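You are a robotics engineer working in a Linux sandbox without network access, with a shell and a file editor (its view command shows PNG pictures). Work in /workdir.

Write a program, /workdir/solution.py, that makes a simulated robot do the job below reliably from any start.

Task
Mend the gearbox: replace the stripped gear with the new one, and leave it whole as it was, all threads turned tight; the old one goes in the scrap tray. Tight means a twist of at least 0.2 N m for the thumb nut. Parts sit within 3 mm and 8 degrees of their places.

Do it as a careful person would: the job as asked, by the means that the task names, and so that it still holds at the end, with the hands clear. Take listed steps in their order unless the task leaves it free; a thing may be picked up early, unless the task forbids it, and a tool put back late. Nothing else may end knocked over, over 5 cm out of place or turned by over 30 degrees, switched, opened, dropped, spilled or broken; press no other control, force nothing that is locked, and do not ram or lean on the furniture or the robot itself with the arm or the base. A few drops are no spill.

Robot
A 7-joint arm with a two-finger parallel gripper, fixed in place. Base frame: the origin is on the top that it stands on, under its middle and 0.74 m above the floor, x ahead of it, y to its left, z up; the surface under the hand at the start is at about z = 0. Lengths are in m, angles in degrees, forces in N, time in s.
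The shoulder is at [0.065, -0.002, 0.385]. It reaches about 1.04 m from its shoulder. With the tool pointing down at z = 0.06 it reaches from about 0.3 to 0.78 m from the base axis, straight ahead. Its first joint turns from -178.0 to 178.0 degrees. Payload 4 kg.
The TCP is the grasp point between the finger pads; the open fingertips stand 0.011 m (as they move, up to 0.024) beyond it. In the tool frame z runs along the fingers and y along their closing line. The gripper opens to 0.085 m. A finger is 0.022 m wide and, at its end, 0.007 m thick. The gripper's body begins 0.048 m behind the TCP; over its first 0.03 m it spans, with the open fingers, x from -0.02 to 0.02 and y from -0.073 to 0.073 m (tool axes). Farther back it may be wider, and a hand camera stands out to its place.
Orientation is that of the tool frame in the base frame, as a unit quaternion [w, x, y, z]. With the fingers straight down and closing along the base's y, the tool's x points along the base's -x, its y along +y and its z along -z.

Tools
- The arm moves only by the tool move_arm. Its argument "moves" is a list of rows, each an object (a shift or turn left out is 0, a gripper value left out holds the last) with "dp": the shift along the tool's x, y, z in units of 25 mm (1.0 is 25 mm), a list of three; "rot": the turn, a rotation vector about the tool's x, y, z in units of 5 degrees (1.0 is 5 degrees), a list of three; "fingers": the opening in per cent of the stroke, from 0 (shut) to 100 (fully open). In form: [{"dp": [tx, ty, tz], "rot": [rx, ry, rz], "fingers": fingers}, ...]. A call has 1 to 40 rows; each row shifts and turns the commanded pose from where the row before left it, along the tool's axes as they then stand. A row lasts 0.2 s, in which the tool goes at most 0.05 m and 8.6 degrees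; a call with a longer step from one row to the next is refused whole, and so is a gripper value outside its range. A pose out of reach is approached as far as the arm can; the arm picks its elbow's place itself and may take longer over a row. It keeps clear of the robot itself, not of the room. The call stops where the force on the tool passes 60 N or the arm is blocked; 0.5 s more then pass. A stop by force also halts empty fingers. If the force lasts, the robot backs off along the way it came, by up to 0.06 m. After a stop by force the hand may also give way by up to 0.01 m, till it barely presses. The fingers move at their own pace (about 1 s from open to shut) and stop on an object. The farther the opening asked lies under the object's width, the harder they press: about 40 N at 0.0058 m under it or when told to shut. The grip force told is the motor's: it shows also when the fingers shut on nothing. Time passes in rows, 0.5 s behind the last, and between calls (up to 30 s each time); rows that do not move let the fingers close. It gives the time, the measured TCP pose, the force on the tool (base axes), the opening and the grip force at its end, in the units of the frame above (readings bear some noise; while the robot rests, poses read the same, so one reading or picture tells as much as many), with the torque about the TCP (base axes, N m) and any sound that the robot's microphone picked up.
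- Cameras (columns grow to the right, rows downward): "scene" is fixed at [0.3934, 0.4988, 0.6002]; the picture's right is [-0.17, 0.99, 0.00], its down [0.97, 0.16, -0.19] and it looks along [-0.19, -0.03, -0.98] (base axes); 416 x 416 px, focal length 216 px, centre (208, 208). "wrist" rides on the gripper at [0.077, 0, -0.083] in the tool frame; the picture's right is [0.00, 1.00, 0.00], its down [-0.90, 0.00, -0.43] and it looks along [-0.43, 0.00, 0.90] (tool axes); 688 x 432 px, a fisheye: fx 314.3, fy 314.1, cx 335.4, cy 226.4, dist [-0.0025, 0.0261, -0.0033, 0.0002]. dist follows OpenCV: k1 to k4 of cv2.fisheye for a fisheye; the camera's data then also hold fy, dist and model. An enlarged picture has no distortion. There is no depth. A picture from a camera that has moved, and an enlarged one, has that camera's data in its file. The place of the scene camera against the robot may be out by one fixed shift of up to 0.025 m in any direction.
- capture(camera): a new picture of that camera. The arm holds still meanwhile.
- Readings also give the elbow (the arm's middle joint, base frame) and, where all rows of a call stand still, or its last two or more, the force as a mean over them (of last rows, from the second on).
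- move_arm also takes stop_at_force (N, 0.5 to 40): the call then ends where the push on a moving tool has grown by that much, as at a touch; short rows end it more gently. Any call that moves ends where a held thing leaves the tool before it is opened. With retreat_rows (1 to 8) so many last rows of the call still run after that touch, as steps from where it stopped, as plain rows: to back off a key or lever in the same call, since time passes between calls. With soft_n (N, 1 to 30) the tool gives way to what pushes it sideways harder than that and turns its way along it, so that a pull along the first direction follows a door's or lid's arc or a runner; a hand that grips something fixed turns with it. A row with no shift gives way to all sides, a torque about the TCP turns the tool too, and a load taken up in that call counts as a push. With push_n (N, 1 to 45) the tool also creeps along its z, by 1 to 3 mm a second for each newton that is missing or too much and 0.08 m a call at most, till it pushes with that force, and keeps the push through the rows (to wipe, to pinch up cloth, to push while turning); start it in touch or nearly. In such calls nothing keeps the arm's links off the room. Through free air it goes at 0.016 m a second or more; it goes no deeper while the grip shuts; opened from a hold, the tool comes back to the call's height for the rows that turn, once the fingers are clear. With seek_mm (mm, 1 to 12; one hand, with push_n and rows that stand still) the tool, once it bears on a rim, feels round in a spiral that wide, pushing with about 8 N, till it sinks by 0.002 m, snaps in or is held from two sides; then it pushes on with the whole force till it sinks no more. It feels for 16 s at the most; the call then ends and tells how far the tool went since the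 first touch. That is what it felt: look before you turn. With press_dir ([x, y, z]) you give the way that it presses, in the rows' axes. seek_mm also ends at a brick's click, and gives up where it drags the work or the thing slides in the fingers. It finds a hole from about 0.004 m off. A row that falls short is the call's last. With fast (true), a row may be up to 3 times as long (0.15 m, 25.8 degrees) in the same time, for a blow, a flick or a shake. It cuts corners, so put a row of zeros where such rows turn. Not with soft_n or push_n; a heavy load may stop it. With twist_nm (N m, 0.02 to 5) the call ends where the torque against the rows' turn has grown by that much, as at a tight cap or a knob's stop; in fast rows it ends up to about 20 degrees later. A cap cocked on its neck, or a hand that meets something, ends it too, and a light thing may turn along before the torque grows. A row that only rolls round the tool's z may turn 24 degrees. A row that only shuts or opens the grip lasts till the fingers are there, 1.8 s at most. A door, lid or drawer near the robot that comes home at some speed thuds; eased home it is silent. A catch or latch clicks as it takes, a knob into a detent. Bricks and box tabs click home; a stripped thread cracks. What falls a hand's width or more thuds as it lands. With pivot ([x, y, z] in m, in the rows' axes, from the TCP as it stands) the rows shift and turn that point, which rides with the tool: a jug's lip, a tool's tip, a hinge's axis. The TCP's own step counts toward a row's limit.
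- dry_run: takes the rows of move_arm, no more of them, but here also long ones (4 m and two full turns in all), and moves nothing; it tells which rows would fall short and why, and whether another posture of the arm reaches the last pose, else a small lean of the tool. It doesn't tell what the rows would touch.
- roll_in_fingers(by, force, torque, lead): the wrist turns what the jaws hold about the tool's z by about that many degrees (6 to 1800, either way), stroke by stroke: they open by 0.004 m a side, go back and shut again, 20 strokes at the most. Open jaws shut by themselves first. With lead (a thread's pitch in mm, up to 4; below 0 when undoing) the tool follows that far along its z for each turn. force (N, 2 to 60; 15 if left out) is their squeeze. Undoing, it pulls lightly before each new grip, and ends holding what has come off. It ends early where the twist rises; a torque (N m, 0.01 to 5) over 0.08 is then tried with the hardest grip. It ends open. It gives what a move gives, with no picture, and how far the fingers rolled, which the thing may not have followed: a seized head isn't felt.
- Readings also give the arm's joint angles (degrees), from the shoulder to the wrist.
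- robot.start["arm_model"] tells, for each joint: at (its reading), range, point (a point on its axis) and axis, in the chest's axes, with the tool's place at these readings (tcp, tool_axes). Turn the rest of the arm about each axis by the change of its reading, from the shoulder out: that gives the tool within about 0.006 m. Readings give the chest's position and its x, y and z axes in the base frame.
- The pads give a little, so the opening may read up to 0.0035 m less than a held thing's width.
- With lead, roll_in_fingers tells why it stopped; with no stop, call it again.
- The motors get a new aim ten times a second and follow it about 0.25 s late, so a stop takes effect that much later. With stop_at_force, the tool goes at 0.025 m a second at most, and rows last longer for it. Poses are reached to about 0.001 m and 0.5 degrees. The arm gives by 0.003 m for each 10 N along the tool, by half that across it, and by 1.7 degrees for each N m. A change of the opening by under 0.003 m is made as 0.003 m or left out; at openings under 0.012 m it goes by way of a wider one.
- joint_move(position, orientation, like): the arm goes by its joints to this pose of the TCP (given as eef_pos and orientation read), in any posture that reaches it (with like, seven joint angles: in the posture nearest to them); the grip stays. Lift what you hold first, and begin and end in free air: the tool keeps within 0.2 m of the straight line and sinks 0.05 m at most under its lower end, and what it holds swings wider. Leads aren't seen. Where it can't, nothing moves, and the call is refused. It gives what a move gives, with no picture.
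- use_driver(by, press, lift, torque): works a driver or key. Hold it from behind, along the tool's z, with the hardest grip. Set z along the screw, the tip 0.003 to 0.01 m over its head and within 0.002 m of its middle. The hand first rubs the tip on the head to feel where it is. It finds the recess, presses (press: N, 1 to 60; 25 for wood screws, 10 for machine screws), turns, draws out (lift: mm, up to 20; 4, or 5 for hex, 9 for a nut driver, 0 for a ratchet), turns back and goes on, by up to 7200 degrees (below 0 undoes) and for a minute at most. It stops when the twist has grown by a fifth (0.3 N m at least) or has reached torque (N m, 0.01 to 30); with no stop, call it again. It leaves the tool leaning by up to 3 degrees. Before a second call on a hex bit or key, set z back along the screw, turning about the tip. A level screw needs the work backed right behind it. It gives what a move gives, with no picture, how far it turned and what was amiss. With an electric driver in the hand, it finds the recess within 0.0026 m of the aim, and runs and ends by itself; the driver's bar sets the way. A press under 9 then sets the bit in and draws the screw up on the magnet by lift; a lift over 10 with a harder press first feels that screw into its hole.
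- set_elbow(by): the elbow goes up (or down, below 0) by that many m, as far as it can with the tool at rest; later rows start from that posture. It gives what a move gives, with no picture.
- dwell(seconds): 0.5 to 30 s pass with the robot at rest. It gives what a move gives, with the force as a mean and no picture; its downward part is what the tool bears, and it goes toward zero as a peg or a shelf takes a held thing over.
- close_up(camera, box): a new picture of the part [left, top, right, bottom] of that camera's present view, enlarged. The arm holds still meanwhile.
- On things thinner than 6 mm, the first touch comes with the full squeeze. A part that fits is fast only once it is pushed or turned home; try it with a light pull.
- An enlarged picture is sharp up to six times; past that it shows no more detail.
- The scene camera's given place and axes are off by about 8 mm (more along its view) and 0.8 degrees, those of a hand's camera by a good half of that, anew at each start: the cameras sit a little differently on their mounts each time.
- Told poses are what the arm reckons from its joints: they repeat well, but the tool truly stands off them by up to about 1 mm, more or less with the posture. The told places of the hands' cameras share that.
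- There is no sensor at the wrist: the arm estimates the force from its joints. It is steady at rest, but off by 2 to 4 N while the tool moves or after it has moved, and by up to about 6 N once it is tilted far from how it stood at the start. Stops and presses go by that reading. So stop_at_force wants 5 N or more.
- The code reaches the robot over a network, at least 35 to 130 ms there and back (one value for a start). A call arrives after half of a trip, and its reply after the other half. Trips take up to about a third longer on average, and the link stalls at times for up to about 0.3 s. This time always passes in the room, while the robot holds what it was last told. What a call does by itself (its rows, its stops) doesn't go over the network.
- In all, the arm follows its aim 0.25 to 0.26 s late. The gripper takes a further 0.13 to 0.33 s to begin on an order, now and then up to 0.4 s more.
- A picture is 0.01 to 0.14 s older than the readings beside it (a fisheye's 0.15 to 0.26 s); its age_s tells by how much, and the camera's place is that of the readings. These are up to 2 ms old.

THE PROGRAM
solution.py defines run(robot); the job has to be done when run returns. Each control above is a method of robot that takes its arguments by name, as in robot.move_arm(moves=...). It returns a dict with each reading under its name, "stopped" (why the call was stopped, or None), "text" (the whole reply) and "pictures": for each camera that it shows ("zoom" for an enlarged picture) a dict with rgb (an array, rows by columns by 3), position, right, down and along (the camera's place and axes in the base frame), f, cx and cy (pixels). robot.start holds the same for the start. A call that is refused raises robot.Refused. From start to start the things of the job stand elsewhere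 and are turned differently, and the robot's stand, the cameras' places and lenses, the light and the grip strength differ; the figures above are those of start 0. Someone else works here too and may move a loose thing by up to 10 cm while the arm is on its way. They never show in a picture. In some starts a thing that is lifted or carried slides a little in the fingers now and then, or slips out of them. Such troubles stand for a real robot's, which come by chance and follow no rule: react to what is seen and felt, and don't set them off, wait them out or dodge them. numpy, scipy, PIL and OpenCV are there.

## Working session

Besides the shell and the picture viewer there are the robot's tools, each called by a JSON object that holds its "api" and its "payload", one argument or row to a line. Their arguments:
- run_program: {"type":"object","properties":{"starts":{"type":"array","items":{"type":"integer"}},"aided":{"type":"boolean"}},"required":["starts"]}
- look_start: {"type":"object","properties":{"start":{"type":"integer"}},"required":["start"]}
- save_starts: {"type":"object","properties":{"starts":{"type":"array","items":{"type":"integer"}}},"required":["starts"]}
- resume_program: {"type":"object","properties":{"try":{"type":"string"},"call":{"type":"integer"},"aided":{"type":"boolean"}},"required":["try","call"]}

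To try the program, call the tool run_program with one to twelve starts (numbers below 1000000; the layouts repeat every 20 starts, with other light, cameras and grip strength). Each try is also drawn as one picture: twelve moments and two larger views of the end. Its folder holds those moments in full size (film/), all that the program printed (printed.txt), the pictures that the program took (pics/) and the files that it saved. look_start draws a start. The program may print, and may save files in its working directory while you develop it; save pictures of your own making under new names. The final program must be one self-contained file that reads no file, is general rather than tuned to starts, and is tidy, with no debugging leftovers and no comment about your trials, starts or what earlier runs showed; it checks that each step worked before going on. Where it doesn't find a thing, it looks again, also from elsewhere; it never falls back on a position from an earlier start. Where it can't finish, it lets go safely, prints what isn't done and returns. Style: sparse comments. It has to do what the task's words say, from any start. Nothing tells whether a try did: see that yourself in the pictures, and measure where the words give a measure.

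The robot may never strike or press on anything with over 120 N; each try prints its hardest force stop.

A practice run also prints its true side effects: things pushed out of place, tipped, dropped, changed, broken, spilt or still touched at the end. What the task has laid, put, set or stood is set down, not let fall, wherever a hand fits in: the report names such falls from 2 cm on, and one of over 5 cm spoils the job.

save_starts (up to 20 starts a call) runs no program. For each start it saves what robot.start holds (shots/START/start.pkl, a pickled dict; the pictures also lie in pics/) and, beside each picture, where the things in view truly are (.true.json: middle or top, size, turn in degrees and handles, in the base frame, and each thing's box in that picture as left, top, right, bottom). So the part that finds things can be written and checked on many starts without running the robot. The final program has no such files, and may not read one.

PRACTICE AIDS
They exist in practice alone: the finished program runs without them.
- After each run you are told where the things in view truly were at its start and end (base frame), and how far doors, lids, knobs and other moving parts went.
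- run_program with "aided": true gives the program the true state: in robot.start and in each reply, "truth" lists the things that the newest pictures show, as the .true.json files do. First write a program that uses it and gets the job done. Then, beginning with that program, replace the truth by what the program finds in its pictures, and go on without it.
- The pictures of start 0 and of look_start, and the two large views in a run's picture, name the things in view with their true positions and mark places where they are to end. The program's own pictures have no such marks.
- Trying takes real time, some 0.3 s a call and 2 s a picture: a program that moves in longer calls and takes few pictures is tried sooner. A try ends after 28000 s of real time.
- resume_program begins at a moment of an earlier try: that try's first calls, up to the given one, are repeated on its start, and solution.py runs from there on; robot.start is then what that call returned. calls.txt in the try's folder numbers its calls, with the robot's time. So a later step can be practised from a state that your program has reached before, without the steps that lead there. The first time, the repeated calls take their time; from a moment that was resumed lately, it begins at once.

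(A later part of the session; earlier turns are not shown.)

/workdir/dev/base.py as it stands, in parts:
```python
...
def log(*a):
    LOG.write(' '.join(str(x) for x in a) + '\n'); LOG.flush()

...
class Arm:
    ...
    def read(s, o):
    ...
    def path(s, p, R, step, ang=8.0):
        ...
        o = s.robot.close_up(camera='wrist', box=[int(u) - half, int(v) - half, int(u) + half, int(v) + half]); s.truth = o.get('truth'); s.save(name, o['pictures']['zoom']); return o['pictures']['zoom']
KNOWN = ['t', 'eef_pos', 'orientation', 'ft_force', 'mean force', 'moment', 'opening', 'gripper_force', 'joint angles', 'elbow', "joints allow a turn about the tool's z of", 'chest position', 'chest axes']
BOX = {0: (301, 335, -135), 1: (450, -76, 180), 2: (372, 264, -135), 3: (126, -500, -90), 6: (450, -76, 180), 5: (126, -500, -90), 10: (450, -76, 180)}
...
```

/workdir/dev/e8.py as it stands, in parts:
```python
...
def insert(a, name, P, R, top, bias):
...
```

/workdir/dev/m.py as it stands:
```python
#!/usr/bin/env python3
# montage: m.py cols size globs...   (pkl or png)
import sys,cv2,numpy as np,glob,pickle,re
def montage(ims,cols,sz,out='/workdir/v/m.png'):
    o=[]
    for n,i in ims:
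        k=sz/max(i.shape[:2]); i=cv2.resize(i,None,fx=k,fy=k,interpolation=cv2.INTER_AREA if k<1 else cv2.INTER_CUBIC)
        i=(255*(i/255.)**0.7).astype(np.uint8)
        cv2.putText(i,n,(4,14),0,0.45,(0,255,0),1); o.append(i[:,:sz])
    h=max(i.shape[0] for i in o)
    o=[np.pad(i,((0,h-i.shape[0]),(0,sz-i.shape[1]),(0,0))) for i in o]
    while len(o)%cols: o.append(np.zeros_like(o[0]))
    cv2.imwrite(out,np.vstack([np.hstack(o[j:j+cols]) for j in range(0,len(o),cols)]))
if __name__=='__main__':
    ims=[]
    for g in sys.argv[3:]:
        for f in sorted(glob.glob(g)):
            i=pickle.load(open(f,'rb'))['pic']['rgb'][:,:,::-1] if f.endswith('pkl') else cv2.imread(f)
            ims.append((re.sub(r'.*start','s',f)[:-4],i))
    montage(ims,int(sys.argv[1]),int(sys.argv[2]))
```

View /workdir/v/m.png

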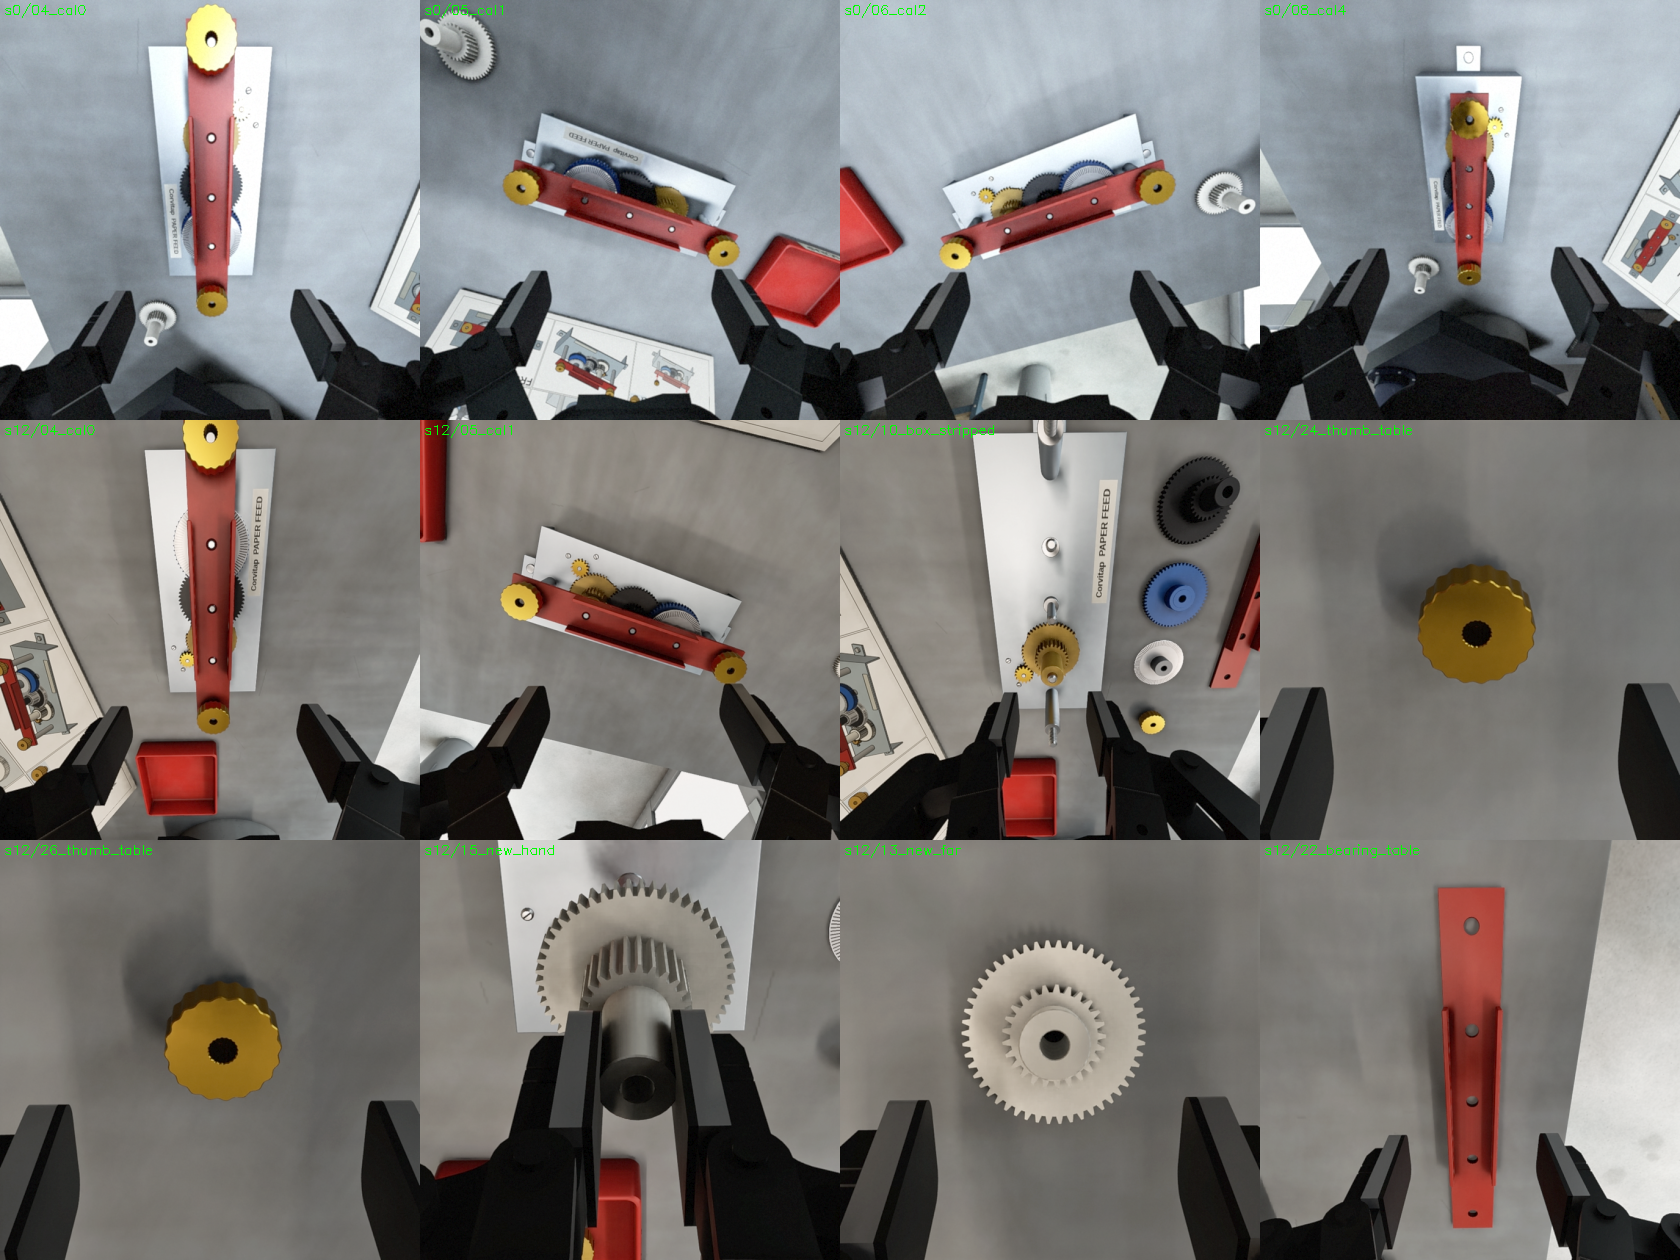

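```bash
cd /workdir; cat > dev/p0_head.py <<'EOF'
"""Replaces the stripped gear of the gearbox. Lengths are in mm, angles in degrees."""
from dataclasses import dataclass

import cv2
import numpy as np
from scipy import ndimage
from scipy.spatial.transform import Rotation

UP = np.array([0.0, 0.0, 1.0])
FLAT = np.array([1.0, 1.0, 0.0])
SIDE = np.array([0.0, 1.0, 0.0])
norm = np.linalg.norm


class Trouble(Exception):
    """A step did not work."""


class Dropped(Trouble):
    """The part is not in the fingers."""


def wrap(angle):
    return (angle + 180.0) % 360.0 - 180.0


def turn(axis, angle=1.0):
    return Rotation.from_rotvec(np.radians(angle) * np.asarray(axis, float)).as_matrix()


def rotvec(R):
    return np.degrees(Rotation.from_matrix(R).as_rotvec())


def heading(v):
    return np.degrees(np.arctan2(v[1], v[0]))


def toward(yaw):
    return turn(UP, yaw)[:, 0]


def tilt_of(R):
    return np.degrees(np.arccos(np.clip(R[2, 2], -1, 1)))


def hand(yaw, lean=0.0):
    """Tool axes with the camera toward yaw and the fingers leaning that way from straight down."""
    return turn(UP, yaw) @ np.diag([1.0, -1.0, -1.0]) @ turn(SIDE, lean)


@dataclass
class Pose:
    p: np.ndarray
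    R: np.ndarray

    def __call__(self, points):
        return np.asarray(points, float) @ self.R.T + self.p

    def local(self, points):
        return (np.asarray(points, float) - self.p) @ self.R

    def __matmul__(self, other):
        return Pose(self(other.p), self.R @ other.R)

    def inverse(self):
        return Pose(-self.p @ self.R, self.R.T)

    def shifted(self, by):
        return Pose(self.p + by, self.R)


def standing(p, yaw=0.0):
    return Pose(np.asarray(p, float), turn(UP, yaw))


EOF
cat > dev/p1_shapes.py <<'EOF'
# ---------------------------------------------------------------- shapes

@dataclass
class Round:
    r: float
    z0: float
    z1: float
    teeth: float = 0.0
    x: float = 0.0
    hollow: bool = False

    def inside(self, P, margin=0.0):
        near = (P[..., 0] - self.x) ** 2 + P[..., 1] ** 2 < (self.r - self.teeth / 2 + margin) ** 2
        return near & (P[..., 2] > self.z0 - margin) & (P[..., 2] < self.z1 + margin)

    def edges(self, eye, pitch):
        for z in (self.z0, self.z1):
            for r in {self.r, self.r - self.teeth} if z == self.z1 else {self.r}:
                a = np.linspace(0, 2 * np.pi, max(12, int(6.3 * r / pitch)), endpoint=False)
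                c, s = np.cos(a), np.sin(a)
                yield np.c_[self.x + r * c, r * s, z + 0 * a], np.c_[-s, c, 0 * a], 3.1 if self.teeth else 1.0
        d = np.hypot(eye[0] - self.x, eye[1])
        if not self.hollow and d > 1.5 * self.r:
            for side in (-1, 1):
                a = np.arctan2(eye[1], eye[0] - self.x) + side * np.arccos(self.r / d)
                foot = np.array([self.x + self.r * np.cos(a), self.r * np.sin(a), self.z0])
                yield line(foot, foot + UP * (self.z1 - self.z0), pitch)

    def skin(self):
        a = np.linspace(0, 2 * np.pi, 24, endpoint=False)
        return np.vstack([np.c_[self.x + self.r * np.cos(a), self.r * np.sin(a), z + 0 * a]
                          for z in (self.z0, self.z1)])


@dataclass
class Block:
    lo: tuple
    hi: tuple
    hollow: bool = False

    def inside(self, P, margin=0.0):
        return ((P > np.subtract(self.lo, margin)) & (P < np.add(self.hi, margin))).all(-1)

    def edges(self, eye, pitch):
        corners = self.skin()
        for i in range(8):
            for bit in (1, 2, 4):
                if not i & bit:
                    yield line(corners[i], corners[i | bit], 2 * pitch)

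    def skin(self):
        return np.array([[(self.hi if i >> k & 1 else self.lo)[k] for k in range(3)] for i in range(8)], float)


def line(a, b, pitch):
    n = int(norm(b - a) / pitch)
    s = (np.arange(n)[:, None] + 0.5) / max(n, 1)
    return a + s * (b - a), np.tile((b - a) / norm(b - a), (n, 1)), 1.0


def within(solids, P, margin=0.0):
    hit = np.zeros(P.shape[:-1], bool)
    for solid in solids:
        if not solid.hollow:
            hit |= solid.inside(P, margin)
    return hit


def hidden(solids, P, eye, steps, margin):
    ray = eye - P
    ray /= norm(ray, axis=1, keepdims=True)
    return within(solids, P[:, None] + steps[:, None] * ray[:, None], margin).any(1)


def fingertip(gap):
    """How far the fingertips stand beyond the TCP at this opening."""
    return np.sqrt(57.0 ** 2 - (gap / 2 - 6.0) ** 2) - 33.0


def finger_blocks(gap):
    h, tip = gap / 2, fingertip(gap)
    spans = [(11, h, h + 7.5, tip - 38, tip), (14, h + 6, h + 17, tip - 38, tip - 10),
             (20, h + 1, h + 26, tip - 75, tip - 32)]
    return [Block((-x, min(s * y0, s * y1), z0), (x, max(s * y0, s * y1), z1))
            for x, y0, y1, z0, z1 in spans for s in (-1, 1)]


def bore(height, r=3.2, x=0.0, foot=0.0):
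    return Round(r, foot, height, x=x, hollow=True)


GEAR = [Round(24.5, 0, 6, 2.2), Round(13.5, 6, 24, 2.2), Round(8, 24, 50), bore(50)]
BLACK = [Round(27, 0, 6, 2.2), Round(14, 6, 24, 2.2), Round(8, 24, 41), bore(41)]
BLUE = [Round(27, 0, 6, 2.2), Round(11, 6, 17), bore(18)]
DISC = [Round(26, 0, 1.5), Round(9, 1.5, 14), bore(14)]
NUT = [Round(7, 0, 7), Round(13.2, 7, 17), bore(17, 3.4)]
BRIDGE = [Block((-100, -14, 0), (100, 14, 4)), Block((-50, -14, 4), (50, -11, 15)),
          Block((-50, 11, 4), (50, 14, 15))] + [bore(4, 3.6, x) for x in (-86, -40, 0, 40, 86)]
PLATE = Block((-100, -45, 30), (100, 45, 33))


def lifted(solids, x, z):
    return [Round(s.r, s.z0 + z, s.z1 + z, s.teeth, s.x + x, s.hollow) if isinstance(s, Round)
            else Block(tuple(np.add(s.lo, (x, 0, z))), tuple(np.add(s.hi, (x, 0, z)))) for s in solids]


EOF
cat > dev/p2_vision.py <<'EOF'
# ---------------------------------------------------------------- pictures

class View:
    """A picture with its camera; fix is the camera's shift and turn against its told place."""

    def __init__(self, picture, fix, tool=None, gap=85.0):
        self.rgb = np.asarray(picture["rgb"])
        self.log = np.log(self.rgb.astype(np.float32) + 25)
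        self.f = np.array([picture["f"], picture.get("fy", picture["f"])])
        self.centre = np.array([picture["cx"], picture["cy"]])
        self.dist = picture.get("dist") if picture.get("model") == "fisheye" else None
        axes = Rotation.from_matrix(np.array([picture[k] for k in ("right", "down", "along")]).T).as_matrix()
        self.told = Pose(1000 * np.asarray(picture["position"]), axes)
        self.tool, self.gap = tool, gap
        self.set_fix(fix)

    def set_fix(self, fix):
        self.camera = self.told @ Pose(np.asarray(fix[:3]), turn(fix[3:]))

    def pixel(self, P):
        c = self.camera.local(P)
        if self.dist is None:
            return c[..., :2] / np.maximum(c[..., 2:], 1.0) * self.f + self.centre - 0.5
        r = norm(c[..., :2], axis=-1, keepdims=True) + 1e-9
        t = np.arctan2(r, c[..., 2:])
        t = t * np.polyval([*self.dist[::-1], 1.0], t * t)
        return c[..., :2] / r * t * self.f + self.centre - 0.5

    def on_level(self, uv, z):
        m = (np.asarray(uv, float) + 0.5 - self.centre) / self.f
        if self.dist is not None:
            t = r = norm(m) + 1e-9
            for _ in range(8):
                t = r / np.polyval([*self.dist[::-1], 1.0], t * t)
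            m = m / r * np.tan(min(t, 1.5))
        ray = self.camera.R @ [m[0], m[1], 1.0]
        return self.camera.p + ray * (z - self.camera.p[2]) / min(ray[2], -1e-3)

    def scale(self, P):
        """Pixels per mm at the point P."""
        return norm(self.pixel(P + self.camera.R[:, 0]) - self.pixel(P))

    def shows(self, P, border=3):
        uv = self.pixel(P)
        seen = ((uv > border) & (uv < np.array(self.rgb.shape[1::-1]) - border)).all(-1)
        if self.tool is not None:
            eye, Q = self.tool.local(self.camera.p), self.tool.local(P)
            ray = (Q - eye) / norm(Q - eye, axis=-1, keepdims=True)
            far = norm(Q - eye, axis=-1)
            for block in finger_blocks(self.gap):
                with np.errstate(divide="ignore", invalid="ignore"):
                    a, b = (np.subtract(block.lo, 0.4) - eye) / ray, (np.add(block.hi, 0.4) - eye) / ray
                enter, leave = np.minimum(a, b).max(-1), np.maximum(a, b).min(-1)
                seen &= ~((enter < leave) & (enter < far) & (leave > 0))
        return seen

    def sample(self, image, uv):
        uv = uv.astype(np.float32)
        return cv2.remap(image, uv[..., 0], uv[..., 1], cv2.INTER_LINEAR, borderMode=cv2.BORDER_REPLICATE)


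def outline(view, solids, pose, pitch):
    """The edge points of the solids that this view shows: points, tangents and lengths to average over."""
    eye = pose.local(view.camera.p)
    pieces = [piece for solid in solids for piece in solid.edges(eye, pitch)]
    P, T = np.vstack([p for p, _, _ in pieces]), np.vstack([t for _, t, _ in pieces])
    span = np.concatenate([np.full(len(p), s) for p, _, s in pieces])
    keep = view.shows(pose(P))
    P, T, span = P[keep], T[keep], span[keep]
    keep = ~hidden(solids, P, eye, np.r_[0.4:6:0.5, 6:70:1.2], -0.05)
    return P[keep], T[keep], span[keep]


def in_picture(view, pose, P, T):
    uv = view.pixel(pose(P))
    along = (view.pixel(pose(P + 0.1 * T)) - uv) * 10
    across = along[:, ::-1] * [-1, 1] / (norm(along, axis=1, keepdims=True) + 1e-9)
    return uv, along, across


def saturate(contrast):
    return contrast ** 2 / (contrast ** 2 + 0.12 ** 2)


def sweep(view, solids, pose, reach, grain):
    """Edge evidence for every shift of the outline within reach; returns it with the shifts in pixels."""
    P, T, span = outline(view, solids, pose, 2.5 * grain)
    if len(P) < 10:
        return np.zeros((1, 1)), np.zeros((1, 1, 2))
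    uv, _, across = in_picture(view, pose, P, T)
    scale = view.scale(pose.p)
    k = min(1.0, 1 / (0.7 * grain * scale))
    n = int(reach * scale * k) + 1
    small = cv2.resize(view.log, None, fx=k, fy=k, interpolation=cv2.INTER_AREA)
    small = cv2.GaussianBlur(small, (0, 0), 1.2)
    gx, gy = (cv2.Sobel(small, cv2.CV_32F, *d) * 0.45 for d in ((1, 0), (0, 1)))
    slopes = [norm(gx * np.cos(a) + gy * np.sin(a), axis=2) for a in np.arange(12) * np.pi / 12]
    maps = [np.pad(saturate(s) * s ** 2 / (s ** 2 + slopes[i - 6] ** 2 + 1e-6), n + 1) for i, s in enumerate(slopes)]
    bins = np.round(np.arctan2(across[:, 1], across[:, 0]) * 12 / np.pi).astype(int) % 12
    total = np.zeros((2 * n + 1, 2 * n + 1), np.float32)
    for (u, v), b in zip(np.round((uv + 0.5) * k + 0.5).astype(int), bins):
        total += maps[b][v:v + 2 * n + 1, u:u + 2 * n + 1]
    shifts = np.stack(np.meshgrid(*2 * [np.arange(-n, n + 1) / k]), -1)
    return (total - 0.25 * len(P)) * 2.5 * grain, shifts


def slide(view, solids, pose, reach, grain):
    """The level shift of the pose that brings the outline best onto the picture's edges."""
    total, shifts = sweep(view, solids, pose, reach, grain)
    best = np.unravel_index(total.argmax(), total.shape)
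    middle = pose(np.mean([s.skin().mean(0) for s in solids], 0))
    return total[best], pose.shifted(view.on_level(view.pixel(middle) + shifts[best], middle[2]) - middle)


def nearest_edges(view, solids, pose, reach):
    P, T, span = outline(view, solids, pose, 1.2)
    if len(P) < 10:
        return P, np.zeros((len(P), 2)), np.zeros((len(P), 2)), np.zeros(len(P))
    uv, along, across = in_picture(view, pose, P, T)
    scale = view.scale(pose.p)
    step = max(0.6, reach * scale / 6)
    offsets = np.arange(-8, 9) * step
    grid = (uv[:, None, None] + offsets[:, None, None] * across[:, None, None]
            + (np.linspace(-0.42, 0.42, 6) * span[:, None])[:, None, :, None] * along[:, None, None])
    blurred = cv2.GaussianBlur(view.log, (0, 0), max(0.8, step))
    profile = view.sample(blurred, grid.reshape(len(P), -1, 2)).reshape(len(P), 17, 6, 3).mean(2)
    slope = norm(profile[:, 2:] - profile[:, :-2], axis=2) * 1.5
    peak = (slope[:, 1:-1] >= slope[:, :-2]) & (slope[:, 1:-1] >= slope[:, 2:])
    strength = peak * saturate(slope[:, 1:-1]) * np.exp(-(offsets[2:-2] / (reach * scale + 0.5)) ** 2)
    rows, best = np.arange(len(P)), (strength * slope[:, 1:-1] ** 0.3).argmax(1)
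    a, b, c = (slope[rows, best + i] for i in range(3))
    found = offsets[best + 2] + step * np.clip(0.5 * (a - c) / np.minimum(a - 2 * b + c, -1e-6), -0.5, 0.5)
    return P, uv + found[:, None] * across, across / scale, strength[rows, best]


def refine(views, solids, place, sigma, reaches=(1.5, 1.0, 0.7, 0.5, 0.35, 0.35)):
    """Fits the parameters of place(x) to the edges. Returns x, the matched share and the matched length."""
    sigma = np.asarray(sigma, float)
    x = np.zeros(len(sigma))
    for reach in reaches:
        pose = place(x)
        matches = [nearest_edges(view, solids, pose, reach) for view in views]
        strength = np.concatenate([m[3] for m in matches])

        def misses(y):
            at = place(y)
            return np.concatenate([((view.pixel(at(P)) - uv) * across).sum(1)
                                   for view, (P, uv, across, _) in zip(views, matches)])

        for _ in range(3):
            miss = misses(x)
            J = np.stack([(misses(x + 0.01 * e) - miss) / 0.01 for e in np.eye(len(x))], 1)
            w = strength / (1 + (miss / (0.4 * reach)) ** 2) / 0.4 ** 2
            x = x - np.linalg.solve(J.T * w @ J + np.diag(sigma ** -2), J.T @ (w * miss) + x / sigma ** 2)
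    agree = strength * np.exp(-(misses(x) / 0.3) ** 2)
    return x, agree.sum() / max(len(agree), 10), 1.2 * (agree - 0.25).sum()


EOF
cat > dev/tl.py <<'EOF'
import sys,glob,pickle,re,time
sys.path.insert(0,'/workdir/dev')
for f in ('p0_head','p1_shapes','p2_vision'): exec(open(f'/workdir/dev/{f}.py').read())
from m import montage
np.set_printoptions(precision=2,suppress=True,linewidth=170)
def load(f,fix=np.zeros(6)):
    d=pickle.load(open(f,'rb')); v=View(d['pic'],fix,Pose(d['p'],d['R']),d['gap']); v.truth=d.get('truth'); v.name=re.sub(r'.*start','s',f)[:-4]; return v
def truth(v,name,near=None):
    T=[t for t in v.truth if t['name']==name]
    if not T: return None
    return min(T,key=lambda t:norm(np.array(t['centre'])*1000-(v.tool.p if near is None else near)))
def draw(v,solids,pose,crop=0,im=None):
    im=v.rgb[:,:,::-1].copy() if im is None else im
    P,T,s=outline(v,solids,pose,1.5); uv=v.pixel(pose(P))
    k=1
    if crop and len(uv):
        lo=np.maximum(uv.min(0)-crop,0).astype(int); hi=(uv.max(0)+crop).astype(int); im=im[lo[1]:hi[1],lo[0]:hi[0]]; uv=uv-lo
        k=688/max(im.shape[:2]); im=cv2.resize(im,None,fx=k,fy=k,interpolation=cv2.INTER_CUBIC); uv=(uv+.5)*k-.5
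    for u in uv: cv2.circle(im,tuple(np.round(u*8).astype(int)),12,(255,0,255),-1,cv2.LINE_AA,3)
    return v.name,im
EOF
cat > dev/t1.py <<'EOF'
from tl import *
ims=[];FIX={}
for s in (0,4,6,7,9,10,12,13,15,16):
    V=[load(f) for f in sorted(glob.glob(f'/workdir/runs/009_start{s}/*_cal[0124].pkl'))]
    t=truth(V[0],'bearing bridge'); B=standing(np.array(t['centre'])*[1000,1000,0],t['yaw'])
    obs=[]
    for v in V:
        for x in (-86,86):
            sc,p=slide(v,NUT,B@standing([x,0,89]),14,0.5)
            if v.shows(p([0,0,17])[None],40)[0]: obs.append((v,np.array([x,0,106.]),v.pixel(p([0,0,17]))))
    from scipy.optimize import least_squares
    def place(x):
        for v in V: v.set_fix(x0[:6]+x[:6])
        return standing(B.p+[*(x0+x)[6:8],0],t['yaw']+(x0+x)[8])
    x0=np.zeros(9)
    def res(x):
        b=place(x); return np.r_[np.concatenate([(v.pixel(b(P))-uv)/v.scale(b(P)) for v,P,uv in obs])/0.4,x/[5,5,5,.6,.6,.6,20,20,10]]
    r=least_squares(res,x0,loss='soft_l1'); x0=r.x
    S=lifted(BRIDGE,0,85)+lifted(NUT,86,89)+lifted(NUT,-86,89)
    t0=time.time(); x,q,l=refine(V,S,place,[3,3,3,.5,.5,.5,5,5,3]); b=place(x)
    print(s,len(obs),np.abs(r.fun[:-9]).max().round(1),x0,x0+x,round(q,2),round(time.time()-t0,1)); FIX[s]=(x0+x)[:6],b
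    if s in (0,12): ims+=[draw(v,S+[PLATE],b,20) for v in V[:2]]
pickle.dump({k:(f,b.p,b.R) for k,(f,b) in FIX.items()},open('/workdir/dev/fix.pkl','wb'))
montage(ims,2,688)
EOF
cd dev; python3 t1.py
```

```text
0 8 2.5 [-1.44 -1.42 -7.24  0.02  0.47  0.1   0.73 -0.61  0.27] [-1.52 -1.34 -7.39 -0.03  0.46  0.26  0.62 -0.61  0.19] 0.26 0.5
4 8 2.2 [ 3.07 -0.97 -6.04 -0.14 -0.    0.86 -0.99  0.41 -0.36] [ 3.06 -0.54 -6.13 -0.12 -0.04  0.74 -0.89  0.4  -0.3 ] 0.22 0.5
6 7 1.8 [ 0.83  4.72  1.68  0.04 -0.2   0.35 -1.05 -0.03 -0.4 ] [ 0.15  4.02  1.12 -0.19 -0.06  0.44 -0.79  0.01 -0.48] 0.26 0.5
7 7 0.9 [ 2.04  3.41  0.53  0.23  0.23  0.05 -0.12  0.17 -0.06] [ 1.36  3.34 -0.71  0.2   0.43 -0.19  0.04  0.13  0.25] 0.27 0.5
9 8 2.1 [-1.07  5.12 -6.78 -0.1  -0.11  0.03  0.13 -0.33 -0.1 ] [-1.37  4.   -6.96 -0.45 -0.02  0.17  0.2  -0.21 -0.22] 0.3 0.5
10 7 0.5 [-0.49  6.31  5.07  0.78 -0.46 -0.14 -0.11 -0.23 -0.04] [-1.27  6.54  4.62  0.9  -0.16 -0.28 -0.   -0.34  0.07] 0.25 0.5
12 7 1.4 [-2.03  2.78  1.72  0.1   0.29  0.44 -0.01 -0.35  0.36] [-1.69  2.58  0.85  0.03  0.19  0.68  0.02 -0.6   0.13] 0.28 0.5
13 8 1.6 [-0.17 -1.56 -8.2   0.62 -0.07  0.22 -0.3   0.14 -0.24] [-0.1  -2.32 -8.31  0.36 -0.14  0.61 -0.31 -0.   -0.53] 0.29 0.5
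15 8 1.1 [-6.86 -4.88  3.44 -0.15  0.09  0.13 -0.13 -0.7   0.31] [-6.61 -4.86  2.95 -0.19  0.08  0.5  -0.09 -0.58  0.02] 0.22 0.5
16 8 2.1 [-2.17  5.06 -8.8  -0.25 -0.1   0.17  0.44  0.09 -0.3 ] [-3.6   5.15 -8.43 -0.2   0.3   0.15  0.57  0.15 -0.18] 0.31 0.5
```

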